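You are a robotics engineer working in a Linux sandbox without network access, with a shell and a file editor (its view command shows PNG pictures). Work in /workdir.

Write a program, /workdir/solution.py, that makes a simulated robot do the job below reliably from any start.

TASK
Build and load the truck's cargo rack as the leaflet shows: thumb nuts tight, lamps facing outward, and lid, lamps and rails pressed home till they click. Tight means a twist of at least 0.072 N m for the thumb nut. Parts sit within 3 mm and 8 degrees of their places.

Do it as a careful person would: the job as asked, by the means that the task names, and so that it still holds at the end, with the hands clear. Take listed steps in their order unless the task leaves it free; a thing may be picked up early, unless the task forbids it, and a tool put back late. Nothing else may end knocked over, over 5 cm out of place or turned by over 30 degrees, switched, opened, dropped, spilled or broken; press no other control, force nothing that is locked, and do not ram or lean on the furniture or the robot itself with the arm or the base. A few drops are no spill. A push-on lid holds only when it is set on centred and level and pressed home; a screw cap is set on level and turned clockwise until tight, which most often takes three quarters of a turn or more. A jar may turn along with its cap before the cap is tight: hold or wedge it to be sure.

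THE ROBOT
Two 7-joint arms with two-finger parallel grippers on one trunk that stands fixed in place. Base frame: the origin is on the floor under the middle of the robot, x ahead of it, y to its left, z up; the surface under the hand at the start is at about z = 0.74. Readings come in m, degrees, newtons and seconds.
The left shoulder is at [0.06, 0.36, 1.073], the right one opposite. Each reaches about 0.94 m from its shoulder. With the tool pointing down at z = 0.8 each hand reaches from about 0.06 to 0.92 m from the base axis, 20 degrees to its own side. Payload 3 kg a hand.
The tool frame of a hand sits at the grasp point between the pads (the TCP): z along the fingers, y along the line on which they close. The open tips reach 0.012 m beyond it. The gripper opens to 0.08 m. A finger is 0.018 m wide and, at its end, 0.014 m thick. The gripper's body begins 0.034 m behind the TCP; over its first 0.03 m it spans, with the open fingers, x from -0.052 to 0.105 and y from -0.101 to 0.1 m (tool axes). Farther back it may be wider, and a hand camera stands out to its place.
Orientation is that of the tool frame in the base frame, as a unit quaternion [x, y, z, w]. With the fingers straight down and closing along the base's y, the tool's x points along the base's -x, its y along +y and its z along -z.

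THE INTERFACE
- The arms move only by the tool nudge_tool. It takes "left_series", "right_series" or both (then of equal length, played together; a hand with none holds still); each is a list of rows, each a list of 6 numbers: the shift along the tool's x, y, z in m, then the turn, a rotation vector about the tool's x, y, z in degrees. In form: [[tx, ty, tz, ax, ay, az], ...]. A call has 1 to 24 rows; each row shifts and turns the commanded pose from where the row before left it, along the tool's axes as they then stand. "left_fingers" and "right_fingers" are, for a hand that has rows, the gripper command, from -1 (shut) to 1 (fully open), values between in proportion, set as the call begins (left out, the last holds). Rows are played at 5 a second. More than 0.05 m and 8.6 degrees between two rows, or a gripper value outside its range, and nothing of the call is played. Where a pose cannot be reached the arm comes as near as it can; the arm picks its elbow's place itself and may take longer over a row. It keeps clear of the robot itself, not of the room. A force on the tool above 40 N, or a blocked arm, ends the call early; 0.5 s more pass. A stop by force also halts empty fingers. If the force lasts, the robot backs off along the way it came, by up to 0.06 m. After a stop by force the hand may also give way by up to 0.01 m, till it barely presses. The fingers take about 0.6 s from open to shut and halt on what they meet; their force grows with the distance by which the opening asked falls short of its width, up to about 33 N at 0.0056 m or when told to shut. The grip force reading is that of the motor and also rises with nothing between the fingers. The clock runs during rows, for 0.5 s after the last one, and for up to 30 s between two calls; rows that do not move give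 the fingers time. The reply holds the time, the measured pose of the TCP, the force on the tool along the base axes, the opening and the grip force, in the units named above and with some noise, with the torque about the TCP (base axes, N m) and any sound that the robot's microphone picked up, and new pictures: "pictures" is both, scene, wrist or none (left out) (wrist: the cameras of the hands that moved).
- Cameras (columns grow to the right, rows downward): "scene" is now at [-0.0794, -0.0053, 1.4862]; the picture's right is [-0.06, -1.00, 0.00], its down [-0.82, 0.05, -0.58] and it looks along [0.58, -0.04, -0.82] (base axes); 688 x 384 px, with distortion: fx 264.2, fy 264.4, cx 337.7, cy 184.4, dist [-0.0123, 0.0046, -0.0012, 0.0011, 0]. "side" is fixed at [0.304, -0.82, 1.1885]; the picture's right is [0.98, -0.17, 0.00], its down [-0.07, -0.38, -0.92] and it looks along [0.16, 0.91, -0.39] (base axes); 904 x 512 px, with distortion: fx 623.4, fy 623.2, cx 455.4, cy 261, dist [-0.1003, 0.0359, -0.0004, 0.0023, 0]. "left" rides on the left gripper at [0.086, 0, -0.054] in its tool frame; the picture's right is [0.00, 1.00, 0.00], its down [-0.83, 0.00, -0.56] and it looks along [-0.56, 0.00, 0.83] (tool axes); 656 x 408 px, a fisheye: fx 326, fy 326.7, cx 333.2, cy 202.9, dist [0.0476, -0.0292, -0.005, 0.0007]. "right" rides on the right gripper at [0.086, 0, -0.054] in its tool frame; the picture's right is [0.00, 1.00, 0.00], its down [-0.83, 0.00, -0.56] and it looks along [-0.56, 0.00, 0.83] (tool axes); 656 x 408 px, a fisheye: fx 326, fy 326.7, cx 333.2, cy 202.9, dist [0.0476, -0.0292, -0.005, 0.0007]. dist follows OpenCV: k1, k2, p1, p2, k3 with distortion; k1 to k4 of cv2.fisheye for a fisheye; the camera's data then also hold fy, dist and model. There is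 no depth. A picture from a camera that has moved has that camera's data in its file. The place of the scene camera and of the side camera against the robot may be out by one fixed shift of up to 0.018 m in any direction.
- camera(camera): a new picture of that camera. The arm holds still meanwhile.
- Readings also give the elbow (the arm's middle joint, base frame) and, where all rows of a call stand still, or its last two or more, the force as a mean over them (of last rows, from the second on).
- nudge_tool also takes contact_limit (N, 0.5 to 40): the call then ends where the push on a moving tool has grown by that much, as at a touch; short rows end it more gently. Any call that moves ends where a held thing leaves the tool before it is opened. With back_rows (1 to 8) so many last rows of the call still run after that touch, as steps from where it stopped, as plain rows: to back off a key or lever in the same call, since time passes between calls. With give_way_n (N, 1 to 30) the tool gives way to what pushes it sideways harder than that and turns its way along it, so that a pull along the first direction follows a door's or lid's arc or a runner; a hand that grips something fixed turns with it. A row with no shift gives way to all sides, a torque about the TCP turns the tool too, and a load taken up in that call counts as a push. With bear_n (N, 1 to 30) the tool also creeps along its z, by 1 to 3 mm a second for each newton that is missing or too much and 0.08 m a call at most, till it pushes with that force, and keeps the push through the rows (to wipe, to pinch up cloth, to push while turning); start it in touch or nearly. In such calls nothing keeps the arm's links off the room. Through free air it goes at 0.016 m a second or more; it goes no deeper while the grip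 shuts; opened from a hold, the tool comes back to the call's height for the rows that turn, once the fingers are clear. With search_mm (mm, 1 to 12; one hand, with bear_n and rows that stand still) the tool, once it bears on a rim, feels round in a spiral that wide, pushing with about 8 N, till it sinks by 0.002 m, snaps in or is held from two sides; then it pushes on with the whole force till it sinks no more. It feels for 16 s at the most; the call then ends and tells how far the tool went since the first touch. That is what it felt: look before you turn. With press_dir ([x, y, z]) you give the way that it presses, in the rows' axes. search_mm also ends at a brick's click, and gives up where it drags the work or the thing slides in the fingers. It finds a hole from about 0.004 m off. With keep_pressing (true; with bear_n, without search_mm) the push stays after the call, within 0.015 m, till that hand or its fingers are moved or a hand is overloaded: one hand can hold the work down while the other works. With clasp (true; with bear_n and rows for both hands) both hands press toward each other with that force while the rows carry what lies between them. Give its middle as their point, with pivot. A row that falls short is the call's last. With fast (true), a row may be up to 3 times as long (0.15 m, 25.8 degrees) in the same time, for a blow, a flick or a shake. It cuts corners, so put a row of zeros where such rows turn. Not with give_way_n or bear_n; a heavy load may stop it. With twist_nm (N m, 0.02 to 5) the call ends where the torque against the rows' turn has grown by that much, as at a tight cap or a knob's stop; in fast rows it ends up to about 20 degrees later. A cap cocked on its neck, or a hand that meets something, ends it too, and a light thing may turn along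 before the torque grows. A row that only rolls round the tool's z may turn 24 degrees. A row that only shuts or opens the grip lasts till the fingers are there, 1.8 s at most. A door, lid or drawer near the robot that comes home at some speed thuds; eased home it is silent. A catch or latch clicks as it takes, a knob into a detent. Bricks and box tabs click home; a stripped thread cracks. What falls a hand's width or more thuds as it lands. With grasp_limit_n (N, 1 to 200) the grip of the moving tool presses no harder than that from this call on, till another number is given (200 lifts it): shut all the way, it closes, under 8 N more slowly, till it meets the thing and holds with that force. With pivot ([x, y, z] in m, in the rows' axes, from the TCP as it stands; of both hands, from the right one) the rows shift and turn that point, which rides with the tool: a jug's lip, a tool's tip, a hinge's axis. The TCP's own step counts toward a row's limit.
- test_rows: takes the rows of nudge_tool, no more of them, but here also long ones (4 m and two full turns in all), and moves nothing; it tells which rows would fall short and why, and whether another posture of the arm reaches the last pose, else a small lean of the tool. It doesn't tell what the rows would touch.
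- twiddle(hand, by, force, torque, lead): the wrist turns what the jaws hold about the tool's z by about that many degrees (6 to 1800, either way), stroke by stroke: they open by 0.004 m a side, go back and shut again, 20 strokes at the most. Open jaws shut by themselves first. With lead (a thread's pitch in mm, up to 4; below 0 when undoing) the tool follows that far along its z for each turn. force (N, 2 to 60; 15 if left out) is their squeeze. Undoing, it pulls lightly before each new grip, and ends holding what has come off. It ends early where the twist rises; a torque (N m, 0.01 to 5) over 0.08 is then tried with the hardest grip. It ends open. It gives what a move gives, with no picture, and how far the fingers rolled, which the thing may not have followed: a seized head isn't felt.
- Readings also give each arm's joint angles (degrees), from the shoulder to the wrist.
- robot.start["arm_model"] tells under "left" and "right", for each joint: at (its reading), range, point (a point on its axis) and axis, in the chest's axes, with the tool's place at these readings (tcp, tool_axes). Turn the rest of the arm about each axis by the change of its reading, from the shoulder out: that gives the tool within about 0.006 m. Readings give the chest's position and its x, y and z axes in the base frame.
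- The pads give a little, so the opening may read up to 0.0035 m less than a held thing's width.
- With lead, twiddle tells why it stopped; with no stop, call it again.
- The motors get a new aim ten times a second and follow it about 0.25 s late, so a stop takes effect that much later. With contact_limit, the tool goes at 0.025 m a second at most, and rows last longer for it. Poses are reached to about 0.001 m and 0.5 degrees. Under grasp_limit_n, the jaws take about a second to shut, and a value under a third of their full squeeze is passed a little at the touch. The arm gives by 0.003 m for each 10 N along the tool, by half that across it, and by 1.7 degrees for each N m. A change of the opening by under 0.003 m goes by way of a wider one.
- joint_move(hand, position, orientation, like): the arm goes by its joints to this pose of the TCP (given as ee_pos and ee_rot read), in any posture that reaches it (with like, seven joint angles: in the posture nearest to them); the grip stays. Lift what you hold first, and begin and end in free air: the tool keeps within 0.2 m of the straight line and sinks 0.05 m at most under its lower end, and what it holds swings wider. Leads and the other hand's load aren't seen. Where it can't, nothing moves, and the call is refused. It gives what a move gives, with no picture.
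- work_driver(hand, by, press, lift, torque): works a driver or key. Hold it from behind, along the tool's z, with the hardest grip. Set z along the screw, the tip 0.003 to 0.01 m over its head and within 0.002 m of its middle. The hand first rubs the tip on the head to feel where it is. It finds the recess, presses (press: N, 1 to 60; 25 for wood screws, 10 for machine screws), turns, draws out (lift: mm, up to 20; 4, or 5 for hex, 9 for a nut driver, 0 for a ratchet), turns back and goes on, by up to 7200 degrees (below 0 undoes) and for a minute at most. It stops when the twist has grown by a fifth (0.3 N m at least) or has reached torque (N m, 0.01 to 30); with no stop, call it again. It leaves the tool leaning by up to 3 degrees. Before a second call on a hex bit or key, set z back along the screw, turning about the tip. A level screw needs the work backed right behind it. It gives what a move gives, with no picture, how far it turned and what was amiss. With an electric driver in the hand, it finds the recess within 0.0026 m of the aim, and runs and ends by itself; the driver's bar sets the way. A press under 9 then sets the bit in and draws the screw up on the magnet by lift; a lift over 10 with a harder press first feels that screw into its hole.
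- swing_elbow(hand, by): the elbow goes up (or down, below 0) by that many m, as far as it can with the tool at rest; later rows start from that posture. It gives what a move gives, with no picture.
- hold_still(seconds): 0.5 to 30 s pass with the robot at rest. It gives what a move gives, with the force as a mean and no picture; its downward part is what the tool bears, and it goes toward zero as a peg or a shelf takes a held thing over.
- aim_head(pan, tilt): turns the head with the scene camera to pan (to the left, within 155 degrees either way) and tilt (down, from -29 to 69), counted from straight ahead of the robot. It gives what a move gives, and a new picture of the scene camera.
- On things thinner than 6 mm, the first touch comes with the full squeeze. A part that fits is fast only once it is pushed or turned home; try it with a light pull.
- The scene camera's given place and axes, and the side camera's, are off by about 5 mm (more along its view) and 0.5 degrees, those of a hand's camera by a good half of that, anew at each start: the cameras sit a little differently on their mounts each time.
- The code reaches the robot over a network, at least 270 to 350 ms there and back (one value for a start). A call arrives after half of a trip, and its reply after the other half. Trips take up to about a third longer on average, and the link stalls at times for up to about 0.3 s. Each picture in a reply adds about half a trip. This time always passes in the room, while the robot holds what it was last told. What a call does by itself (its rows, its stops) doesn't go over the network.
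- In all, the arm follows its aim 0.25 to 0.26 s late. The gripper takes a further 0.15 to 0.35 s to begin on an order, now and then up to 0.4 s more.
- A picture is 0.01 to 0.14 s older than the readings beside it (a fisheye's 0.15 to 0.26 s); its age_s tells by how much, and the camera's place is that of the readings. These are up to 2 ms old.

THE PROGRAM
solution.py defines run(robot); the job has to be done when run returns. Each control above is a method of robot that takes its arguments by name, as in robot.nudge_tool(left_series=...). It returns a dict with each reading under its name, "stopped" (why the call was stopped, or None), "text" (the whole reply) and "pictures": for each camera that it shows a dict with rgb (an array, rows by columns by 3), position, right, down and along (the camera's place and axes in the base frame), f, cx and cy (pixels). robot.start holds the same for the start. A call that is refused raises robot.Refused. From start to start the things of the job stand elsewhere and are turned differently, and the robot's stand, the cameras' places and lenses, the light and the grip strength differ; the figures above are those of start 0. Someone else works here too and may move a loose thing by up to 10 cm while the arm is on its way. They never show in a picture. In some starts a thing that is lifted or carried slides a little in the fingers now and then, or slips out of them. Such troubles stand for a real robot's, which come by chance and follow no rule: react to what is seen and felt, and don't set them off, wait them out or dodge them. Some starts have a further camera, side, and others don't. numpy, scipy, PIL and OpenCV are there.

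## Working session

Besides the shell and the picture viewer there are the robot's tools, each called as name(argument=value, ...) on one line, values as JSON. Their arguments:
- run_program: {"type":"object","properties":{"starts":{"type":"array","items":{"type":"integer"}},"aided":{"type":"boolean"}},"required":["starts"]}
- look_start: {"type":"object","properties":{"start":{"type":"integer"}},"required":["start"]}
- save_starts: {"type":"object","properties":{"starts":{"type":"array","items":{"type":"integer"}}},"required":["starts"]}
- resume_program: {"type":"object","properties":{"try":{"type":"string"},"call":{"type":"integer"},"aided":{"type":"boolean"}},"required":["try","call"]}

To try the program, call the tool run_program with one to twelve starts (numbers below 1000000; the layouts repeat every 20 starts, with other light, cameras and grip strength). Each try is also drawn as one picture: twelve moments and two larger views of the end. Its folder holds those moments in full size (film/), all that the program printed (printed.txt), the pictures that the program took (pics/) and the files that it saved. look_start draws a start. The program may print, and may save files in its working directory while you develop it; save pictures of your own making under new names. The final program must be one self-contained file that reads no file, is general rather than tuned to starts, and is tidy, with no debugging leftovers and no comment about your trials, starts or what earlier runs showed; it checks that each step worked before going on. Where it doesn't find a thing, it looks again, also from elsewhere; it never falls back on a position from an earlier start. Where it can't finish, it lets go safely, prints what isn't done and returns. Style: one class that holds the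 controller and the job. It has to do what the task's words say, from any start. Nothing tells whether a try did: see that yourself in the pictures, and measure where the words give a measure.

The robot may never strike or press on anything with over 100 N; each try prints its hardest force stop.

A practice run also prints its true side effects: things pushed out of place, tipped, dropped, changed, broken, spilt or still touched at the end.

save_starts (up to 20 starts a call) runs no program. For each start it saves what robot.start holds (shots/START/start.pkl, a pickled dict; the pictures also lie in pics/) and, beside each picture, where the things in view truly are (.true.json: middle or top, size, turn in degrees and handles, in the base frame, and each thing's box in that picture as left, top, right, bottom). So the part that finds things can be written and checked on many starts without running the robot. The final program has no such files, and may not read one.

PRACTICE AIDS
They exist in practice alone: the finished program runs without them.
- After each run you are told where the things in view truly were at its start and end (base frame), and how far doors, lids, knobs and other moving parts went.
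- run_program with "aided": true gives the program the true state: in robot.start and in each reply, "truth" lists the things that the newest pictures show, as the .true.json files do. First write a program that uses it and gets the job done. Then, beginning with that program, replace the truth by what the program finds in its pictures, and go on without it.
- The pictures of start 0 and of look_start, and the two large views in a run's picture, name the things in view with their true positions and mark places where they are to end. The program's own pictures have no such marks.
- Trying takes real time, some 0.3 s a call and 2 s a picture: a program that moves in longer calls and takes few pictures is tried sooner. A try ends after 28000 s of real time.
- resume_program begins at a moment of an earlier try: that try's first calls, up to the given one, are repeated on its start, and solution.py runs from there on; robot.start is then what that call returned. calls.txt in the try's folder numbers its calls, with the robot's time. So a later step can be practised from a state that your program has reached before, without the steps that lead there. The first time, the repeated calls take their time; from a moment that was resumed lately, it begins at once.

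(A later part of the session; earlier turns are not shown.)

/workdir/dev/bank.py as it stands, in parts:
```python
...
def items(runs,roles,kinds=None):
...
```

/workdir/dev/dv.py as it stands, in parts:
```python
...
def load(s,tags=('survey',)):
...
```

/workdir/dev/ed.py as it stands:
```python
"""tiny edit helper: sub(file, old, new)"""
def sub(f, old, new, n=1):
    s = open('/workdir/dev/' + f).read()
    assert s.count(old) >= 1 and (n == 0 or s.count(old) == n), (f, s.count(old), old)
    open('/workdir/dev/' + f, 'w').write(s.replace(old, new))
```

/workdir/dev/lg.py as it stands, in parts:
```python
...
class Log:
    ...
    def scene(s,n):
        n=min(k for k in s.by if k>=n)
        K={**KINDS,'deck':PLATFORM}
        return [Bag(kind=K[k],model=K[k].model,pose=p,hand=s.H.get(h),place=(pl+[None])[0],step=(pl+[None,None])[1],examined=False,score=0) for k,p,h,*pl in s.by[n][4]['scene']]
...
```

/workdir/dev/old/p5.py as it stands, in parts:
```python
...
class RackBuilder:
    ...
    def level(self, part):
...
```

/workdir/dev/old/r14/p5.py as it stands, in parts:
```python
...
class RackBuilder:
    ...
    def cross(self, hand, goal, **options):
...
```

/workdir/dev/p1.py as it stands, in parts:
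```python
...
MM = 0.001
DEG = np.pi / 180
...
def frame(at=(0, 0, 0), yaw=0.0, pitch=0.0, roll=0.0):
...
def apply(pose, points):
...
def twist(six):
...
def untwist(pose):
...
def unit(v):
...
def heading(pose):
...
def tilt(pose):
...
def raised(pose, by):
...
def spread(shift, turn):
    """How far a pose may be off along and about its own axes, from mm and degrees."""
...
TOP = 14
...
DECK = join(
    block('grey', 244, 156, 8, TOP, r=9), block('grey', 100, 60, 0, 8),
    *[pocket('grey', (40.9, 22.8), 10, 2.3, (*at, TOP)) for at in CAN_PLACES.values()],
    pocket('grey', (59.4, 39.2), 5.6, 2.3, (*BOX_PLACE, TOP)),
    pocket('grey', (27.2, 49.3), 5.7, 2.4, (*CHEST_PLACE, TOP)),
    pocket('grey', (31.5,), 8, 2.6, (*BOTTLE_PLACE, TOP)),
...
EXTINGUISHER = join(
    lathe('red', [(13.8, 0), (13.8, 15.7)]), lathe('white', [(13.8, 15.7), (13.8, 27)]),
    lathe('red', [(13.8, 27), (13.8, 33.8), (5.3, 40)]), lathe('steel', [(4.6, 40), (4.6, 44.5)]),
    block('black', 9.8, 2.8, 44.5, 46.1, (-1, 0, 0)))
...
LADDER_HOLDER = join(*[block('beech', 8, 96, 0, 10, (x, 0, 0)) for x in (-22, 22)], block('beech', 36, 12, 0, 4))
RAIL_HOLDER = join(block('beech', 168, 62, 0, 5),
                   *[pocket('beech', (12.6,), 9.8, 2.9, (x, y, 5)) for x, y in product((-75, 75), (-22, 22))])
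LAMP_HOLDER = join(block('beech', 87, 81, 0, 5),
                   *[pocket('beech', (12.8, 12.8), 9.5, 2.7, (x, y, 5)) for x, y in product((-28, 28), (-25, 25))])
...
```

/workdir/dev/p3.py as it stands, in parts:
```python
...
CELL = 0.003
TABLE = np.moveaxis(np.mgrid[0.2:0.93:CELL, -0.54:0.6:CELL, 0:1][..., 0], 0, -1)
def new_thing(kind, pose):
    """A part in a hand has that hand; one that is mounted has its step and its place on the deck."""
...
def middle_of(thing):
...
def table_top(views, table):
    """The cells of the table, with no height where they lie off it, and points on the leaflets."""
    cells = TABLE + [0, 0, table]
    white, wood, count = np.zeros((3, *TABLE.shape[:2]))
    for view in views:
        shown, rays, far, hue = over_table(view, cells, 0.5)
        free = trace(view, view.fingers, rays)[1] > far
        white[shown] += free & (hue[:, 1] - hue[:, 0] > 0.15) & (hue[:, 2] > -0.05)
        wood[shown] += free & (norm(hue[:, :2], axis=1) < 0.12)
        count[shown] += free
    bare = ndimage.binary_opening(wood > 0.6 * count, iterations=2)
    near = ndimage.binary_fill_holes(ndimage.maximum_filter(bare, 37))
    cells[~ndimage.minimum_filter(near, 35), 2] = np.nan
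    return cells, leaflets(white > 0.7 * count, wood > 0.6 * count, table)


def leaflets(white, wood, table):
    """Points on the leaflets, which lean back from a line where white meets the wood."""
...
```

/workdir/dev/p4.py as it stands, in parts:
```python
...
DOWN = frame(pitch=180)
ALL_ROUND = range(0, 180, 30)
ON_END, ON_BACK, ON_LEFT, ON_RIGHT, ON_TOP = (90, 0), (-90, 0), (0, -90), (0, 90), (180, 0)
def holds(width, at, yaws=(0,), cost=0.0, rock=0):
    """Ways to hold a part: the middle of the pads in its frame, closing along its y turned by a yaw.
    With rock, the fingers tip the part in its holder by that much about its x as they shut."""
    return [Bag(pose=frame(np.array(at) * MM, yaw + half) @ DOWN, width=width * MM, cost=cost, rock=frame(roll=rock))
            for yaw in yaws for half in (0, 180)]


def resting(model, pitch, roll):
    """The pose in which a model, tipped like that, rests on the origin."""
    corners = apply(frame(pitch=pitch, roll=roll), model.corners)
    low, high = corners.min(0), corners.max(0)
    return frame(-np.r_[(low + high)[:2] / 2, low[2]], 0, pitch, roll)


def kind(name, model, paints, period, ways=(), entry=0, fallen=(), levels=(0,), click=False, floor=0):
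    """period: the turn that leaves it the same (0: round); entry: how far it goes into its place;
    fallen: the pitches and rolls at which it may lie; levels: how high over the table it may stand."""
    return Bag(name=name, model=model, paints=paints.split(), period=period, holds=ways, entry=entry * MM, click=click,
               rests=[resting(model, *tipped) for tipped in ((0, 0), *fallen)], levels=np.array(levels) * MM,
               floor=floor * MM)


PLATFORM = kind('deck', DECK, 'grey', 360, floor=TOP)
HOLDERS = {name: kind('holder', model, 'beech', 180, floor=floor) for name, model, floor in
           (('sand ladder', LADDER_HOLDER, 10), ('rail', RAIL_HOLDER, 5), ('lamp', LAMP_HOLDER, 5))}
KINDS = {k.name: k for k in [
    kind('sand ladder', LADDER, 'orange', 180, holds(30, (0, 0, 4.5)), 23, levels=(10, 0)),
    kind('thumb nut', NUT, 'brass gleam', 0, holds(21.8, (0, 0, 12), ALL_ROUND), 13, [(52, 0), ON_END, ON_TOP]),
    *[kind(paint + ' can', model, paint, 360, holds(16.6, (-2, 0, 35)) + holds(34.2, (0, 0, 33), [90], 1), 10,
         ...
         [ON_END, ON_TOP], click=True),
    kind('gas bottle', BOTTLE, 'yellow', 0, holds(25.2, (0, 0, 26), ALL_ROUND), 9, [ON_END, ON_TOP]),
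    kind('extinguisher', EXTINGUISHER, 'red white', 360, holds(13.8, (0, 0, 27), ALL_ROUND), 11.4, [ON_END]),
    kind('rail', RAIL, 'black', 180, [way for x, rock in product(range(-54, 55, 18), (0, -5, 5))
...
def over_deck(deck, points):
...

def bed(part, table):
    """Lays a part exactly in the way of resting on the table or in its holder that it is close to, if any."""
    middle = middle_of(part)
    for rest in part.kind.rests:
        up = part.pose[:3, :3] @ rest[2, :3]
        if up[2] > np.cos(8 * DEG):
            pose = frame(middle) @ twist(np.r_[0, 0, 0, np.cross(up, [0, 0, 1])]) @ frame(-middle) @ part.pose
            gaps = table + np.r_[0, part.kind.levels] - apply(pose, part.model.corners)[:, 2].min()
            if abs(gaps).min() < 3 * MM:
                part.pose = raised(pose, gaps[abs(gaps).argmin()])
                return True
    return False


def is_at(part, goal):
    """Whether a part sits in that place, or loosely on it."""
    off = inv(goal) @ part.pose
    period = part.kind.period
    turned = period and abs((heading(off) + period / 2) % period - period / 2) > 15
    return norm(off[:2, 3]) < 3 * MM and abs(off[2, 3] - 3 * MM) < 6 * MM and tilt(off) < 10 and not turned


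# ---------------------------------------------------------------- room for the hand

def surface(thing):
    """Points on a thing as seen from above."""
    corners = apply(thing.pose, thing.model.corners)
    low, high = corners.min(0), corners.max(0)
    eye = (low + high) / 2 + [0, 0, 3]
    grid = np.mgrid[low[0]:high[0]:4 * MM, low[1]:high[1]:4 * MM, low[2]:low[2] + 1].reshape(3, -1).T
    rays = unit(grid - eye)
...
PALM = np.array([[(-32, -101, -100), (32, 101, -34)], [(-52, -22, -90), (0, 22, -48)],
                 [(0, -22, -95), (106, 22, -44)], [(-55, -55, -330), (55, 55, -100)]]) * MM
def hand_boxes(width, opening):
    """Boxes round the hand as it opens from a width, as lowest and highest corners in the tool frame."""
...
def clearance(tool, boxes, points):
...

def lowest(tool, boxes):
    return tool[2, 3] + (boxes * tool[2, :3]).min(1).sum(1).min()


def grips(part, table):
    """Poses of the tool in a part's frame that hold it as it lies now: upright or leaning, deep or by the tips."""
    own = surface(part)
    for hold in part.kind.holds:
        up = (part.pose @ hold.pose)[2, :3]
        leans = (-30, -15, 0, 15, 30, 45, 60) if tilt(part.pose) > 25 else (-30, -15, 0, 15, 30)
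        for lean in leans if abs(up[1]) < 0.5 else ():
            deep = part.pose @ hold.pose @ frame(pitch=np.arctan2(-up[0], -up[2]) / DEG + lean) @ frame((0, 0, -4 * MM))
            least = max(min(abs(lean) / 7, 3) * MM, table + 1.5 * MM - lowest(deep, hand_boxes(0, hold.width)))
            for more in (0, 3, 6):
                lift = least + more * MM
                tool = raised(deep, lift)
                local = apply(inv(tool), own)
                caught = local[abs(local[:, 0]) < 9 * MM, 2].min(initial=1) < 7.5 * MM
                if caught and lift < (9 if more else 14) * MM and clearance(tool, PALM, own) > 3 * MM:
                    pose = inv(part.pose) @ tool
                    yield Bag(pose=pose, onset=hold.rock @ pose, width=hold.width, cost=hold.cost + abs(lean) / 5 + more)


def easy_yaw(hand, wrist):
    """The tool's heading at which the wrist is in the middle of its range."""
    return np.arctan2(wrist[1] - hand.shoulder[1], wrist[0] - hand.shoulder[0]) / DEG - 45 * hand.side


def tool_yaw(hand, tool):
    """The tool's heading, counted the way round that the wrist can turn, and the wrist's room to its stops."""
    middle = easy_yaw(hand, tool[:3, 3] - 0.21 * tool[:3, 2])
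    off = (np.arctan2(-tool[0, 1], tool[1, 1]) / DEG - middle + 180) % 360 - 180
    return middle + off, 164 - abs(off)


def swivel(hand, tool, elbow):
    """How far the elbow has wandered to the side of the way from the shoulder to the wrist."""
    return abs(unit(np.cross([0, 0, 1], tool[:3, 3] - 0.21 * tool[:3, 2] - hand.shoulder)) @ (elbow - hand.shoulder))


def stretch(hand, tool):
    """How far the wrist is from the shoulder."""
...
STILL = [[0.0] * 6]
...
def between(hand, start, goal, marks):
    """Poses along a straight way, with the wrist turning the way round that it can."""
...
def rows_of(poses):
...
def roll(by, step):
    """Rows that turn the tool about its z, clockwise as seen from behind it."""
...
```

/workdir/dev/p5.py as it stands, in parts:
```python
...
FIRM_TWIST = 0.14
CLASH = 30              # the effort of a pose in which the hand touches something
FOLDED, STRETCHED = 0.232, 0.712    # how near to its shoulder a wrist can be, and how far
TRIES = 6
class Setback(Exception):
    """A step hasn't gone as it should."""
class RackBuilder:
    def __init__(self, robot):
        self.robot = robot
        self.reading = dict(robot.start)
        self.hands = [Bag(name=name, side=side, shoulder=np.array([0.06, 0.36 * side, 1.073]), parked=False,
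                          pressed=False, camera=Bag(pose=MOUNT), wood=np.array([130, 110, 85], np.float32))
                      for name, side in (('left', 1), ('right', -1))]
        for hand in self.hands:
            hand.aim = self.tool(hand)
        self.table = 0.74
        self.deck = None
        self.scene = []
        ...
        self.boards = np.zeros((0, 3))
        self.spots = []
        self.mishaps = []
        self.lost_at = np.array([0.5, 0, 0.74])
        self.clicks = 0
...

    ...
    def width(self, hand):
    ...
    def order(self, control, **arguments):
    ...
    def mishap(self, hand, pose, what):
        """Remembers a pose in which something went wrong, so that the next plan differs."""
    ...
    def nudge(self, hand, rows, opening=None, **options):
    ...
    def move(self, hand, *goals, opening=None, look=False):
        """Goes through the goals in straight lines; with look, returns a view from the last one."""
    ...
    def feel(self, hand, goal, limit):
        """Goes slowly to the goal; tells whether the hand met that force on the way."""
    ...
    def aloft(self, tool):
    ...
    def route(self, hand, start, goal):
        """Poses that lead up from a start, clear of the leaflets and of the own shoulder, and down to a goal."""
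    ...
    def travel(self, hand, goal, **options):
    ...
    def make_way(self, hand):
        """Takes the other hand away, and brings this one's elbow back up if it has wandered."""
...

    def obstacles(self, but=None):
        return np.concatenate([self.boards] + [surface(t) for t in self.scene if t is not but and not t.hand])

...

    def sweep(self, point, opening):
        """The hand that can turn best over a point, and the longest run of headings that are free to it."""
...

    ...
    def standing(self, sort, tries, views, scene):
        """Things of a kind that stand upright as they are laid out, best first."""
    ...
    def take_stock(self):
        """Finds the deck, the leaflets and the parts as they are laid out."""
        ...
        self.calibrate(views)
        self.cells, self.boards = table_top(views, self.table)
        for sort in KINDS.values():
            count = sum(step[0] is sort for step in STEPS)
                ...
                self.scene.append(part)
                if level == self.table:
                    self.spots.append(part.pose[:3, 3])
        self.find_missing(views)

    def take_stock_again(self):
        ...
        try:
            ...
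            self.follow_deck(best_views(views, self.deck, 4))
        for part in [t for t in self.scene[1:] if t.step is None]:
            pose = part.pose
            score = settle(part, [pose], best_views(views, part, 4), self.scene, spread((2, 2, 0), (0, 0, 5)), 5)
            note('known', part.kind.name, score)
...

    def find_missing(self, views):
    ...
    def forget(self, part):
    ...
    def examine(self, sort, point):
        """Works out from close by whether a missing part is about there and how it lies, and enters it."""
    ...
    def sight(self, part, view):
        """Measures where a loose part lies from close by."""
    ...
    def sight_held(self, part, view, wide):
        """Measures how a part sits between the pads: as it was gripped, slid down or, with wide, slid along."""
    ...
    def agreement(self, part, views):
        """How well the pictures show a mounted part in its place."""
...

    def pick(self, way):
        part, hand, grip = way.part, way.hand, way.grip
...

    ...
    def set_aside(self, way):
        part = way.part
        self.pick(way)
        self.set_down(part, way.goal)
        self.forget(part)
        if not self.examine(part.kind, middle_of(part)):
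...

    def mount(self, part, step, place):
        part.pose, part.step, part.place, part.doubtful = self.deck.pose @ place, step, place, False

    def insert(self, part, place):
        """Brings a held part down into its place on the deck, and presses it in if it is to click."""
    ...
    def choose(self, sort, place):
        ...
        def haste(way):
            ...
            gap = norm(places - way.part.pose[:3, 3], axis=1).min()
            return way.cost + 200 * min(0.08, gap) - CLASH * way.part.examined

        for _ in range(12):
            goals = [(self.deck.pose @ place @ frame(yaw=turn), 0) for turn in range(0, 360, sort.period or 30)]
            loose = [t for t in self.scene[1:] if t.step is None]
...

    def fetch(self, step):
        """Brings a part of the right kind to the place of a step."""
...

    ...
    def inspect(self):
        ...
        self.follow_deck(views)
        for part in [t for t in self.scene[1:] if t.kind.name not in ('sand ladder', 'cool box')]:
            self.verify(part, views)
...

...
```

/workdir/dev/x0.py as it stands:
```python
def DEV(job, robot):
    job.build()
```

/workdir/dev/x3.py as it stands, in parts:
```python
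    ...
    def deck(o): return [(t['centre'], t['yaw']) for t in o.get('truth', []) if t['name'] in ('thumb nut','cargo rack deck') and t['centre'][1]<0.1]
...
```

View /workdir/v/x.png

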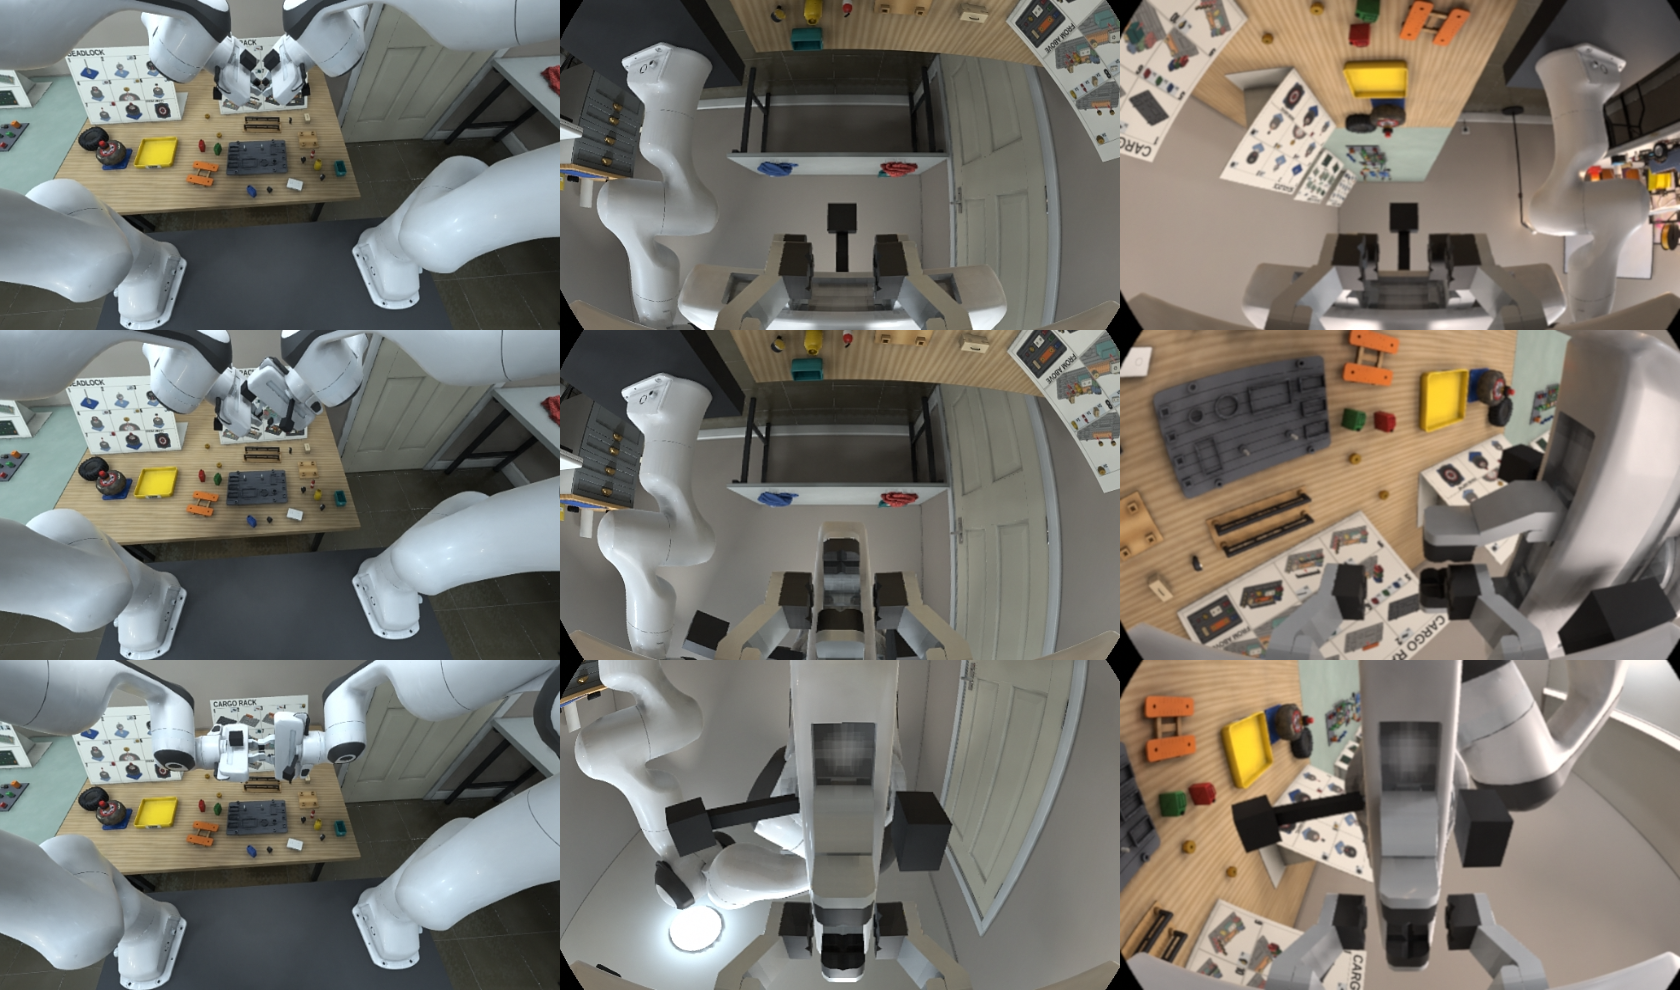

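```bash
cd /workdir/dev; cat > e9.py <<'EOF'
from ed import sub
# ---- p3
sub('p3.py','''    """The cells of the table, with no height where they lie off it, and points on the leaflets."""''',
'''    """The cells of the table, with no height where they lie off it; which of them are bare and well inside its
    edge; and points on the leaflets."""''')
sub('p3.py','''    return cells, leaflets(white > 0.7 * count, wood > 0.6 * count, table)''',
'''    return cells, bare & ndimage.minimum_filter(near, 59), leaflets(white > 0.7 * count, wood > 0.6 * count, table)''')
# ---- p4
sub('p4.py','''    return [Bag(pose=frame(np.array(at) * MM, yaw + half) @ DOWN, width=width * MM, cost=cost, rock=frame(roll=rock))
''','''    return [Bag(pose=frame(np.array(at) * MM, yaw + half) @ DOWN, width=width * MM, cost=cost, rock=rock)
''')
sub('p4.py','''def kind(name, model, paints, period, ways=(), entry=0, fallen=(), levels=(0,), click=False, floor=0):
    """period: the turn that leaves it the same (0: round); entry: how far it goes into its place;
    fallen: the pitches and rolls at which it may lie; levels: how high over the table it may stand."""
    return Bag(name=name, model=model, paints=paints.split(), period=period, holds=ways, entry=entry * MM, click=click,
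               rests=[resting(model, *tipped) for tipped in ((0, 0), *fallen)], levels=np.array(levels) * MM,
               floor=floor * MM)


PLATFORM = kind('deck', DECK, 'grey', 360, floor=TOP)
HOLDERS = {name: kind('holder', model, 'beech', 180, floor=floor) for name, model, floor in
           (('sand ladder', LADDER_HOLDER, 10), ('rail', RAIL_HOLDER, 5), ('lamp', LAMP_HOLDER, 5))}
''','''def kind(name, model, paints, period, ways=(), entry=0, fallen=(), levels=(0,), click=False, rolls=False):
    """period: the turn that leaves it the same (0: any); entry: how far it goes into its place;
    fallen: the pitches and rolls at which it may lie; levels: how high over the table it may stand."""
    return Bag(name=name, model=model, paints=paints.split(), period=period, holds=ways, entry=entry * MM, click=click,
               rests=[resting(model, *tipped) for tipped in ((0, 0), *fallen)], levels=np.array(levels) * MM,
               rolls=rolls)


PLATFORM = kind('deck', DECK, 'grey', 360)
HOLDERS = {name: kind(name + ' holder', model, 'beech', 180) for name, model in
           (('sand ladder', LADDER_HOLDER), ('rail', RAIL_HOLDER), ('lamp', LAMP_HOLDER))}
''')
sub('p4.py','''holds(21.8, (0, 0, 12), ALL_ROUND), 13, [(52, 0), ON_END, ON_TOP]),''','''holds(21.8, (0, 0, 12), ALL_ROUND), 13, [(52, 0), ON_END, ON_TOP],
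         rolls=True),''')
sub('p4.py','''9, [ON_END, ON_TOP]),
    kind('extinguisher', EXTINGUISHER, 'red white', 360, holds(13.8, (0, 0, 27), ALL_ROUND), 11.4, [ON_END]),''',
'''9, [ON_END, ON_TOP], rolls=True),
    kind('extinguisher', EXTINGUISHER, 'red white', 360, holds(13.8, (0, 0, 27), ALL_ROUND), 11.4, [ON_END],
         rolls=True),''')
sub('p4.py','''    middle = middle_of(part)
    for rest in part.kind.rests:
        up = part.pose[:3, :3] @ rest[2, :3]
        if up[2] > np.cos(8 * DEG):
            pose = frame(middle) @ twist(np.r_[0, 0, 0, np.cross(up, [0, 0, 1])]) @ frame(-middle) @ part.pose
''','''    if part.kind.rolls and tilt(part.pose) > 25:
        part.pose = part.pose @ frame(yaw=np.arctan2(-part.pose[2, 1], -part.pose[2, 0]) / DEG)
    for rest in part.kind.rests:
        up = part.pose[:3, :3] @ rest[2, :3]
        if up[2] > np.cos(8 * DEG):
            pose = turned(part, up, [0, 0, 1])
''')
sub('p4.py','''def bed(part, table):''','''def turned(part, axis, onto):
    """A part's pose after the least turn about its middle that brings one direction onto another."""
    middle, turn = middle_of(part), np.cross(axis, onto)
    return frame(middle) @ twist(np.r_[0, 0, 0, unit(turn) * np.arcsin(norm(turn))]) @ frame(-middle) @ part.pose


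def bed(part, table):''')
sub('p4.py','''    turned = period and abs((heading(off) + period / 2) % period - period / 2) > 15
    return norm(off[:2, 3]) < 3 * MM and abs(off[2, 3] - 3 * MM) < 6 * MM and tilt(off) < 10 and not turned''',
'''    askew = period and abs((heading(off) + period / 2) % period - period / 2) > 15
    return norm(off[:2, 3]) < 3 * MM and abs(off[2, 3] - 3 * MM) < 6 * MM and tilt(off) < 10 and not askew''')
s=open('p4.py').read()
a=s.index('def lowest(tool, boxes):'); b=s.index('def easy_yaw(')
s=s[:a]+'''def lowest(tool, boxes):
    return tool[..., 2, 3] + (boxes * tool[..., 2, None, None, :3]).min(-2).sum(-1).min(-1)


def crowding(gap):
    """The effort that comes with so small a gap."""
    return max(0, 10 - gap / MM) ** 2 / 10 + CLASH * (gap < 0.3 * MM)


def grips(part, table, leans):
    """Poses of the tool in a part's frame that hold it fit for mounting: upright or leaning, deep or by the tips."""
    own = surface(part)
    for hold, lean in product(part.kind.holds, leans):
        up = (part.pose @ hold.pose)[2, :3]
        deep = part.pose @ hold.pose @ frame(pitch=np.arctan2(-up[0], -up[2]) / DEG + lean) @ frame((0, 0, -4 * MM))
        least = max(min(abs(lean) / 7, 3) * MM, table + TABLE_GAP - lowest(deep, hand_boxes(0, hold.width)))
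        for more in (0, 3, 6) if abs(up[1]) < 0.5 else ():
            lift = least + more * MM
            tool = raised(deep, lift)
            local = apply(inv(tool), own)
            caught = local[abs(local[:, 0]) < 9 * MM, 2].min(initial=1) < 8 * MM
            if caught and lift < (9 if more else 14) * MM and clearance(tool, PALM, own) > 3 * MM:
                pose = inv(part.pose) @ tool
                yield Bag(pose=pose, onset=frame(roll=hold.rock) @ pose, width=hold.width,
                          opening=hold.width + 10 * MM, cost=hold.cost + abs(lean) / 5 + more)


def skin(model):
    """Points all over a model, one to two square millimetres."""
    a, b, c = model.tris.transpose(1, 0, 2) / MM
    chance = np.random.default_rng(0)
    faces = np.repeat(model.tris, chance.poisson(norm(np.cross(b - a, c - a), axis=1) / 4), 0)
    return np.einsum('ni,nij->nj', chance.dirichlet((1, 1, 1), len(faces)), faces)


def pinches(part, table):
    """Poses of the tool in a part's frame that get hold of it anywhere, across one of its axes that is about level."""
    own = skin(part.model)
    axes = np.unique(np.round([(0, 0, 1), (0, 0, -1), *(hold.pose[:3, 1] for hold in part.kind.holds)], 6), axis=0)
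    for axis, lean in product(axes @ part.pose[:3, :3].T, (0, -15, 15, 30, 45)):
        if abs(axis[2]) > (0.1 if part.steady else 0.65):
            continue
        base = frame(middle_of(part), np.arctan2(-axis[0], axis[1]) / DEG) @ DOWN @ frame(pitch=lean)
        points, squared = (apply(inv(base) @ pose, own) / MM for pose in (part.pose, turned(part, axis, base[:3, 1])))
        for x in np.linspace(points[:, 0].min() + 3, points[:, 0].max() - 3, 7):
            under = abs(squared[:, 0] - x) < 10
            top = squared[under, 2].min(initial=99)
            room = (lowest(base @ frame((x * MM, 0, 0)), hand_boxes(0, 0)) - table - TABLE_GAP) / -base[2, 2] / MM
            for z in {min(top + depth - 12, room) for depth in (20, 14, 9, 5)}:
                caught = squared[under & (squared[:, 2] < z + 12)] - [x, 0, z]
                on_pads = caught[(abs(caught[:, 0]) < 7) & (abs(caught[:, 2] - 2) < 8), 1]
                low, high = caught[:, 1].min(initial=99), caught[:, 1].max(initial=-99)
                touch = min((on_pads < low + 0.7).sum(), (on_pads > high - 0.7).sum())
                if touch >= 4 and high - low < 60:
                    tool = base @ frame(np.array([x, (low + high) / 2, z]) * MM)
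                    span = 2 * abs(points[under & (points[:, 2] < z + 12), 1] - (low + high) / 2).max(initial=0)
                    if clearance(tool, PALM, apply(part.pose, own[::9])) > 3 * MM:
                        pose = inv(part.pose) @ tool
                        yield Bag(pose=pose, onset=pose, width=(high - low) * MM,
                                  opening=min(span + (10 if part.steady else 15), 80) * MM,
                                  cost=abs(lean) / 5 + abs(x) * MM / part.model.radius * 4 + 15 * abs(axis[2])
                                  + 12 / touch ** 0.5 + max(0, top - z))


BOX_EDGES = np.array([np.roll(point, k) for point in product(np.linspace(0, 1, 16), (0, 1), (0, 1)) for k in range(3)])


def hands_apart(relative, first, second):
    """The gap between two hands in their grips, with the second in that pose relative to the first."""
    boxes = [hand_boxes(grip.width - 2 * MM, grip.opening) for grip in (first, second)]
    edges = [(b[:, :1] + BOX_EDGES * np.diff(b, axis=1)).reshape(-1, 3) for b in boxes]
    gap = clearance(relative, boxes[1], edges[0])
    return gap and min(gap, clearance(inv(relative), boxes[0], edges[1]))


def bearing(tool):
    """A tool's heading once it is swung upright the shortest way."""
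    return np.arctan2(-tool[..., 1, 0] - tool[..., 0, 1], tool[..., 1, 1] - tool[..., 0, 0]) / DEG


OFFERS = {side: np.array([frame(yaw=yaw * side) @ DOWN for yaw in range(-135, 46, 15)]) for side in (1, -1)}


def meeting(giver, relative):
    """The pose, if any, in which a hand holds out a part so that the other can get into that pose relative to it.
    Both lean toward the middle alike."""
    lean = frame(roll=tilt(relative) / 2 * giver.side)
    tools = lean.T @ OFFERS[giver.side]
    others = tools @ relative
    askew = norm(others[:, :3, 2] + lean[:3, 2], axis=1) / 0.35
    wound = [abs((bearing(poses) * side + 230) % 360 - 180) / 100 for poses, side in
             ((tools, giver.side), (others, -giver.side))]
    awkward = np.max([askew, *wound], 0)
    k = awkward.argmin()
    return frame(MEETING - others[k, :3, 3] / 2) @ tools[k] if awkward[k] < 1 else None


'''+s[b:]
open('p4.py','w').write(s)
sub('p4.py','''    off = (np.arctan2(-tool[0, 1], tool[1, 1]) / DEG - middle + 180) % 360 - 180''','''    off = (bearing(tool) - middle + 180) % 360 - 180''')
sub('p4.py','''# ---------------------------------------------------------------- room for the hand

''','''# ---------------------------------------------------------------- room for the hand

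CLASH = 30                  # the effort of a pose in which the hand touches something
TABLE_GAP = 0.8 * MM        # how near the fingertips go to the table
MEETING = np.array([0.41, 0, 0.97])     # where one hand passes a part to the other


''')
# ---- p5
sub('p5.py','''CLASH = 30              # the effort of a pose in which the hand touches something
''','')
sub('p5.py','''        self.spots = []
''','''        self.bare = np.zeros(TABLE.shape[:2], bool)
''')
s=open('p5.py').read()
a=s.index('    def obstacles(self'); b=s.index('    def sweep(self')
s=s[:a]+'''    def loose(self):
        return [thing for thing in self.scene if thing.kind.holds and thing.step is None]

    def obstacles(self, but=None):
        return np.concatenate([self.boards] + [surface(t) for t in self.scene if t is not but and not t.hand])

    def effort(self, hand, tool, boxes, points):
        """What speaks against a pose of a hand; infinite where it won't do."""
        room, lean = tool_yaw(hand, tool)[1], 180 - tilt(tool)
        near, far = sorted(stretch(hand, pose) for pose in (tool, self.aloft(tool)))
        if room < 12 + lean / 2 or near < FOLDED or far > STRETCHED or lowest(tool, boxes) < self.table:
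            return np.inf
        strain = 100 * max(0, FOLDED + 0.05 - near, far - STRETCHED + 0.05) + ((164 - room) / 120) ** 2
        failed = sum(np.exp(-norm(untwist(inv(pose) @ self.aloft(tool)) / spread(15, 20)) ** 2)
                     for other, pose in self.mishaps if other is hand)
        return (crowding(clearance(tool, boxes, points)) + strain + 20 * failed
                + hand.parked * 0.25 + np.interp(-tool[1, 3] * hand.side, (0, 0.18, 0.38), (0, 1, 13)))

    def pickups(self, part, options):
        """The ways in which a hand can pick a part up in one of these grips, easiest first."""
        points, ways = self.obstacles(but=part), []
        for grip, hand in product(options, self.hands):
            effort = self.effort(hand, part.pose @ grip.onset, hand_boxes(grip.width, grip.opening), points)
            if effort < np.inf:
                ways.append(Bag(part=part, hand=hand, grip=grip, helper=None, effort=grip.cost + effort))
        return sorted(ways, key=lambda way: way.effort)

    def relays(self, part, pickups):
        """The ways in which one hand picks a fallen part up and the other takes it over by its top."""
        ways = []
        upright = new_thing(part.kind, frame((0, 0, self.table)))
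        for grip, hand in product(grips(upright, self.table, [0]), self.hands):
            best = Bag(effort=2 * CLASH)
            for helper in pickups if np.allclose(grip.onset, grip.pose) else []:
                effort, relative = helper.effort + grip.cost, inv(helper.grip.pose) @ grip.pose
                if effort >= best.effort or helper.effort > CLASH:
                    break
                offer = None if helper.hand is hand or tilt(relative) < 60 else meeting(helper.hand, relative)
                gap = 0 if offer is None else hands_apart(relative, helper.grip, grip)
                if gap > 2.5 * MM:
                    effort += 2 * crowding(gap) + sum(self.effort(*pose, PALM, self.boards) for pose in
                                                      ((helper.hand, offer), (hand, offer @ relative)))
                    if effort < best.effort:
                        best = Bag(part=part, hand=hand, grip=grip, helper=helper, offer=offer, effort=effort)
            ways += [best] * (best.effort < 2 * CLASH)
        return ways

    def plan(self, part, ways, goals):
        """The best of the ways to take a part, with the best of the goals, which come with a cost of their own."""
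        points = self.obstacles(but=part)
        poses, costs = np.reshape([pose for pose, _ in goals], (-1, 4, 4)), np.array([cost for _, cost in goals])
        best = Bag(part=part, cost=np.inf, effort=np.inf)
        for way in sorted(ways, key=lambda way: way.effort):
            tools, boxes = poses @ way.grip.pose, hand_boxes(way.grip.width, way.grip.width + 4 * MM)
            totals = way.effort + costs + np.arccos(np.clip(-tools[:, 2, 2], -1, 1)) ** 2 * 10
            for k in np.flatnonzero((totals < best.cost) & (lowest(tools, boxes) > self.table)):
                effort = self.effort(way.hand, tools[k], boxes, points) if totals[k] < best.cost else np.inf
                if totals[k] + effort < best.cost:
                    best = Bag(**{**vars(way), 'effort': way.effort + effort}, goal=poses[k], cost=totals[k] + effort)
        return best

    def plan_mounting(self, part, place):
        """The best way to bring a part straight to a place on the deck. Of fallen parts, only those that click
        go straight there; the others are stood up and looked at first."""
        fallen, ways = tilt(part.pose) > 25, []
        if part.steady and (part.kind.click or not fallen):
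            ways = self.pickups(part, grips(part, self.table, range(-30, 61 if fallen else 31, 15)))
            ways += self.relays(part, self.pickups(part, pinches(part, self.table))) if fallen else []
        return self.plan(part, ways, [(self.deck.pose @ place @ frame(yaw=turn), 0)
                                      for turn in range(0, 360, part.kind.period or 30)])

    def plan_aside(self, part):
        """The best way to bring a part to an open spot on the table, as far toward upright as the hands can."""
        def cells(points):
            index = np.rint((points - TABLE[0, 0])[:, :2] / CELL).astype(int)
            return tuple(np.clip(index, 0, np.array(TABLE.shape[:2]) - 1).T)

        free = np.pad(self.bare[1:-1, 1:-1], 1)
        free[cells(self.obstacles(but=part))] = False
        room = np.minimum(ndimage.distance_transform_edt(free) * CELL, 0.1)
        appeal = room - norm(TABLE[..., :2] - [0.48, 0], axis=-1) ** 2 / 3
        spots = sorted(zip(*np.nonzero(appeal == ndimage.maximum_filter(appeal, 25))), key=lambda at: appeal[at])[-5:]
        rests = part.kind.rests[0 not in part.kind.levels:] + [resting(part.model, part.pose)] * (not part.steady)
        goals = []
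        for rest, spot, yaw in product(rests, spots, range(0, 360, 45)):
            goal = frame(TABLE[spot] + [0, 0, self.table], yaw) @ rest
            gap = room[cells(apply(goal, part.model.corners))].min()
            goals += [(raised(goal, fall * MM), tilt(rest) / 2 + 2 * fall - 150 * gap + 15)
                      for fall in (0, 4, 8) if gap > 0.012]
        ways = self.pickups(part, pinches(part, self.table))
        if part.steady and tilt(part.pose) > 25 and 0 in part.kind.levels:
            ways += self.relays(part, ways)
        return self.plan(part, ways, goals)

    def rehearse(self, way):
        """Asks the robot whether the hands can get to the part, to each other and on to the goal."""
        first = way.helper or way
        self.make_way(first.hand)
        legs = [(first.hand, way.part.pose @ first.grip.onset)]
        if way.helper:
            legs += [(first.hand, way.offer), (way.hand, way.offer @ inv(first.grip.pose) @ way.grip.pose)]
        stops = {hand.name: [hand.aim] for hand in self.hands}
        for hand, tool in legs + [(way.hand, way.goal @ way.grip.pose)]:
            own = stops[hand.name]
            own += self.route(hand, own[-1], tool)
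            rows = [row for a, b in zip(own, own[1:]) for row in rows_of(between(hand, a, b, (0, 0.5, 1)))]
            if 'fall short' in self.order('test_rows', **{hand.name + '_series': rows})['text']:
                self.mishap(hand, tool, 'out of reach')
                return False
        return True

'''+s[b:]
a=s.index('    def pick(self'); b=s.index('    def mount(self')
s=s[:a]+'''    def shut_on(self, way, tool):
        """Feels its way to a pose round a part and shuts the fingers. Returns the part's pose in them."""
        part, hand, grip = way.part, way.hand, way.grip
        if self.feel(hand, tool, 3) and norm((self.tool(hand) - tool)[:3, 3]) > 3 * MM:
            raise self.mishap(hand, tool, 'the hand met something short of the %s' % part.kind.name)
        self.nudge(hand, STILL * 2, 0)
        slip = inv(self.tool(hand)) @ tool
        note('grip', (self.width(hand) - grip.width) / MM, untwist(slip) / spread(1, 1))
        if abs(self.width(hand) + 0.7 * MM - grip.width) > (2.5 * MM if part.steady else 0.6 * grip.width):
            raise self.mishap(hand, tool, 'the fingers did not get the %s' % part.kind.name)
        return frame(slip[:3, 3] * [1, 0, 1]) @ inv(grip.pose)

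    def carry(self, part, hand, pose, home):
        """Enters a part as held. Its home is where it is put back if something goes wrong."""
        part.hand, part.width, part.pose, part.gripped, part.home = hand, self.width(hand), pose, pose, home

    def pick(self, way):
        part, hand, grip = way.part, way.hand, way.grip
        part.doubtful = True
        tool = part.pose @ grip.onset
        self.sight(part, self.travel(hand, self.aloft(tool), opening=grip.opening, look=True))
        tool = part.pose @ grip.onset
        view = self.move(hand, raised(tool, max(self.table + 0.075 - tool[2, 3], 0.03)), look=True)
        if self.agreement(part, [view]) < 0.2 * part.steady:
            raise Setback('the %s has moved' % part.kind.name)
        pose = self.shut_on(way, tool)
        if over_deck(self.deck, middle_of(part)) and self.feel(hand, raised(tool, 0.015), 2.5):
            raise self.mishap(hand, tool, 'the %s is caught on the deck' % part.kind.name)
        self.carry(part, hand, pose, tool @ inv(grip.pose))

    def back_off(self, hand):
        """Opens the fingers a little and draws them back along their length."""
        self.nudge(hand, STILL * 2, max(self.width(hand), hand.grip.opening))
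        self.move(hand, hand.aim @ frame((0, 0, -0.07)))

    def hand_over(self, way):
        part, giver, taker = way.part, way.helper.hand, way.hand
        giver.grip, taker.grip = way.helper.grip, way.grip
        self.sight_held(part, self.move(giver, self.aloft(giver.aim), look=True), wide=False)
        self.travel(giver, way.offer)
        tool = self.tool(giver) @ part.pose @ way.grip.pose
        self.move(taker, *(tool @ frame((0, 0, -back)) for back in (0.12, 0.035)), opening=way.grip.opening)
        try:
            pose = self.shut_on(way, tool)
        except Setback:
            self.back_off(taker)
            raise
        self.carry(part, taker, pose, frame((*apply(part.home, part.model.middle)[:2], self.table), heading(part.home)))
        self.back_off(giver)

    def take(self, way):
        note('PART', way.part.kind.name, way.hand.name, way.cost, way.part.pose[:3, 3], np.r_[tilt(way.part.pose), 180 - tilt(way.part.pose @ (way.helper or way).grip.pose), 180 - tilt(way.goal @ way.grip.pose)])
        note('way', 'relay' if way.helper else 'alone', 'steady' if way.part.steady else 'unsteady', 'to', way.goal[:3, 3], tilt(way.goal), 'w', (way.helper or way).grip.width / MM, (way.helper or way).grip.pose[:3, 3] / MM) if way.part.examined or not over_deck(self.deck, way.goal[:3, 3]) else 0
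        self.pick(way.helper or way)
        if way.helper:
            self.hand_over(way)

    def let_go(self, part, pose, by):
        hand, part.hand, part.pose = part.hand, None, pose
        self.nudge(hand, STILL * 2, self.width(hand) + by)

    def set_down(self, part, goal):
        hand, tool = part.hand, goal @ inv(part.pose)
        self.travel(hand, raised(tool, 0.025))
        self.feel(hand, raised(tool, -0.003), 2.5)
        self.let_go(part, goal, 10 * MM)
        self.move(hand, self.aloft(hand.aim))

    def set_aside(self, way):
        part = way.part
        self.take(way)
        self.set_down(part, way.goal)
        self.forget(part)
        self.lost_at = middle_of(part)
        if not self.examine(part.kind, self.lost_at):
            raise Setback('the %s is not where it was set down' % part.kind.name)

'''+s[b:]
a=s.index('        for _ in range(12):\n            goals'); b=s.index('    def fetch(self')
s=s[:a]+'''        for _ in range(10):
            direct = min((self.plan_mounting(t, place) for t in self.loose() if t.kind is sort), key=haste, default=None)
            if not direct:
                raise Setback('no %s is in sight' % sort.name)
            ways = [direct]
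            near = sorted(self.loose(), key=lambda t: norm(middle_of(t) - middle_of(direct.part)))
            for part in near[:4]:
                if ways[-1].effort > CLASH and norm(middle_of(part) - middle_of(direct.part)) < 0.11:
                    ways.append(self.plan_aside(part))
            way = ways[-1] if ways[-1].effort <= CLASH else min(ways[:2], key=lambda way: way.effort)
            if way.cost == np.inf:
                break
            if self.rehearse(way):
                if way is direct:
                    return way
                self.set_aside(way)
        raise Setback('no hand can take the %s as it lies' % sort.name)

'''+s[b:]
open('p5.py','w').write(s)
sub('p5.py','''            return way.cost + 200 * min(0.08, gap) - CLASH * way.part.examined''','''            return min(way.cost, 2 * CLASH) + 200 * min(0.08, gap) - 3 * CLASH * way.part.examined''')
sub('p5.py','''        self.pick(way)
        self.insert(part, place)
        self.let_go(part, way.goal)''','''        self.take(way)
        self.insert(part, place)
        self.let_go(part, way.goal, 4.7 * MM)''')
sub('p5.py','''        self.cells, self.boards = table_top(views, self.table)
''','''        self.cells, self.bare, self.boards = table_top(views, self.table)
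''')
sub('p5.py','''                if level == self.table:
                    self.spots.append(part.pose[:3, 3])
        self.find_missing(views)
''','''        self.find_holders(views)
        self.find_missing(views)

    def find_holders(self, views):
        """The holders of the ladders and the rails lie under these; that of the lamps shows by itself."""
        for name in ('sand ladder', 'rail'):
            pair = [part.pose for part in self.loose() if part.kind.name == name]
            if len(pair) == 2 and norm((pair[0] - pair[1])[:3, 3]) < 0.07:
                self.scene.append(new_thing(HOLDERS[name], frame((*sum(pair)[:2, 3] / 2, self.table), heading(pair[0]))))
        self.scene += [t for t in self.standing(HOLDERS['lamp'], 3, views, self.scene)[:1] if t.score > 0.35]
''')
sub('p5.py','''        for part in [t for t in self.scene[1:] if t.step is None]:
            pose = part.pose
''','''        self.bare = table_top(views, self.table)[1]
        for part in self.loose():
''')
sub('p5.py','''        for part in [t for t in self.scene[1:] if t.kind.name not in ('sand ladder', 'cool box')]:''',
'''        for part in [t for t in self.scene if t.step is not None and t.kind.name not in ('sand ladder', 'cool box')]:''')
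sub('p4.py','''def resting(model, pitch, roll):
    """The pose in which a model, tipped like that, rests on the origin."""
    corners = apply(frame(pitch=pitch, roll=roll), model.corners)
    low, high = corners.min(0), corners.max(0)
    return frame(-np.r_[(low + high)[:2] / 2, low[2]], 0, pitch, roll)''','''def resting(model, pose):
    """The pose in which a model, turned like that, rests on the origin."""
    corners = apply(pose, model.corners)
    low, high = corners.min(0), corners.max(0)
    return frame(-np.r_[(low + high)[:2] / 2, low[2]]) @ pose''')
sub('p4.py','''               rests=[resting(model, *tipped) for tipped in ((0, 0), *fallen)], levels=np.array(levels) * MM,
               rolls=rolls)''','''               rests=[resting(model, frame(pitch=pitch, roll=roll)) for pitch, roll in ((0, 0), *fallen)],
               levels=np.array(levels) * MM, rolls=rolls)''')
EOF
python3 e9.py && ./mk.sh x0.py; grep -n "self.spots\|scene\[1:\]" p5.py
sed -i "s/K={\*\*KINDS,'deck':PLATFORM}/K=ALL/" lg.py; echo "ALL={**KINDS,'deck':PLATFORM,**{k.name:k for k in HOLDERS.values()}}" >> dv.py
cat > fk.py <<'EOF'
"""offline job from the survey of a logged run (cached)"""
from lg import *
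import os
def note(*a): pass
RUNS={}
for f in sorted(glob.glob('/workdir/runs/01[2-7]_start*/log.pkl'))+sorted(glob.glob('/workdir/runs/008_start*/log.pkl')):
    r=f.split('/')[-2]
    if r!='015_start10': RUNS.setdefault(int(r.split('start')[1])%20,r)
def mkjob(lay,fresh=False):
    run=RUNS[lay]; st=pickle.load(open('/workdir/shots/%d/start.pkl'%lay,'rb')); f='/tmp/job_%d.pkl'%lay
    class R:
        start=st; Refused=KeyError; n=0
        def nudge_tool(s,**kw):
            s.n+=1; o=L.by[s.n][3]
            return {**o,'pictures':{h:{**p,'rgb':cv2.imdecode(p['rgb'],1)} for h,p in o['pictures'].items()}}
    RackBuilder.take_stock.__globals__['note']=note
    job=RackBuilder(R())
    if fresh or not os.path.exists(f):
        L=Log(run); job.find_missing=lambda v:None; job.take_stock()
        pickle.dump((job.table,job.boards,job.bare,job.cells,[(t.kind.name,t.pose,t.score) for t in job.scene]),open(f,'wb'))
    job.table,job.boards,job.bare,job.cells,sc=pickle.load(open(f,'rb')); job.scene=[new_thing(ALL[k],p) for k,p,s in sc]; job.deck=job.scene[0]
    return job
if __name__=='__main__':
    for lay in map(int,sys.argv[1:]):
        t=time.time(); job=mkjob(lay,True); print(lay,RUNS[lay],len(job.scene),[t.kind.name for t in job.scene if 'holder' in t.kind.name],'%.0f s'%(time.time()-t),flush=True)
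EOF
export OMP_NUM_THREADS=1 OPENBLAS_NUM_THREADS=1; (timeout 560 python3 fk.py 0 1 2 3 4 5 6 7 8 9 > /tmp/a.txt 2>&1 &) ; timeout 560 python3 fk.py 10 11 12 13 14 15 16 17 18 19; cat /tmp/a.txt
```

```text
1733 ../solution.py
464:                       [t for t in self.scene[1:] if t.step is None], reaches), rack.pose
10 014_start30 22 ['sand ladder holder', 'rail holder', 'lamp holder'] 46 s
11 014_start31 22 ['sand ladder holder', 'rail holder', 'lamp holder'] 73 s
12 014_start32 22 ['sand ladder holder', 'rail holder', 'lamp holder'] 52 s
13 014_start33 22 ['sand ladder holder', 'rail holder', 'lamp holder'] 44 s
14 014_start34 22 ['sand ladder holder', 'rail holder', 'lamp holder'] 49 s
15 014_start35 22 ['sand ladder holder', 'rail holder', 'lamp holder'] 50 s
16 016_start56 22 ['sand ladder holder', 'rail holder', 'lamp holder'] 47 s
17 016_start57 22 ['sand ladder holder', 'rail holder', 'lamp holder'] 53 s
18 016_start58 22 ['sand ladder holder', 'rail holder', 'lamp holder'] 80 s
0 013_start0 22 ['sand ladder holder', 'rail holder', 'lamp holder'] 46 s
1 013_start1 22 ['sand ladder holder', 'rail holder', 'lamp holder'] 47 s
2 013_start2 22 ['sand ladder holder', 'rail holder', 'lamp holder'] 49 s
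3 013_start3 22 ['sand ladder holder', 'rail holder', 'lamp holder'] 51 s
4 012_start24 22 ['sand ladder holder', 'rail holder', 'lamp holder'] 70 s
5 012_start25 22 ['sand ladder holder', 'rail holder', 'lamp holder'] 47 s
6 012_start26 21 ['sand ladder holder', 'rail holder', 'lamp holder'] 43 s
7 012_start27 22 ['sand ladder holder', 'rail holder', 'lamp holder'] 75 s
8 012_start28 22 ['sand ladder holder', 'rail holder', 'lamp holder'] 50 s
9 012_start29 22 ['sand ladder holder', 'rail holder', 'lamp holder'] 57 s
```

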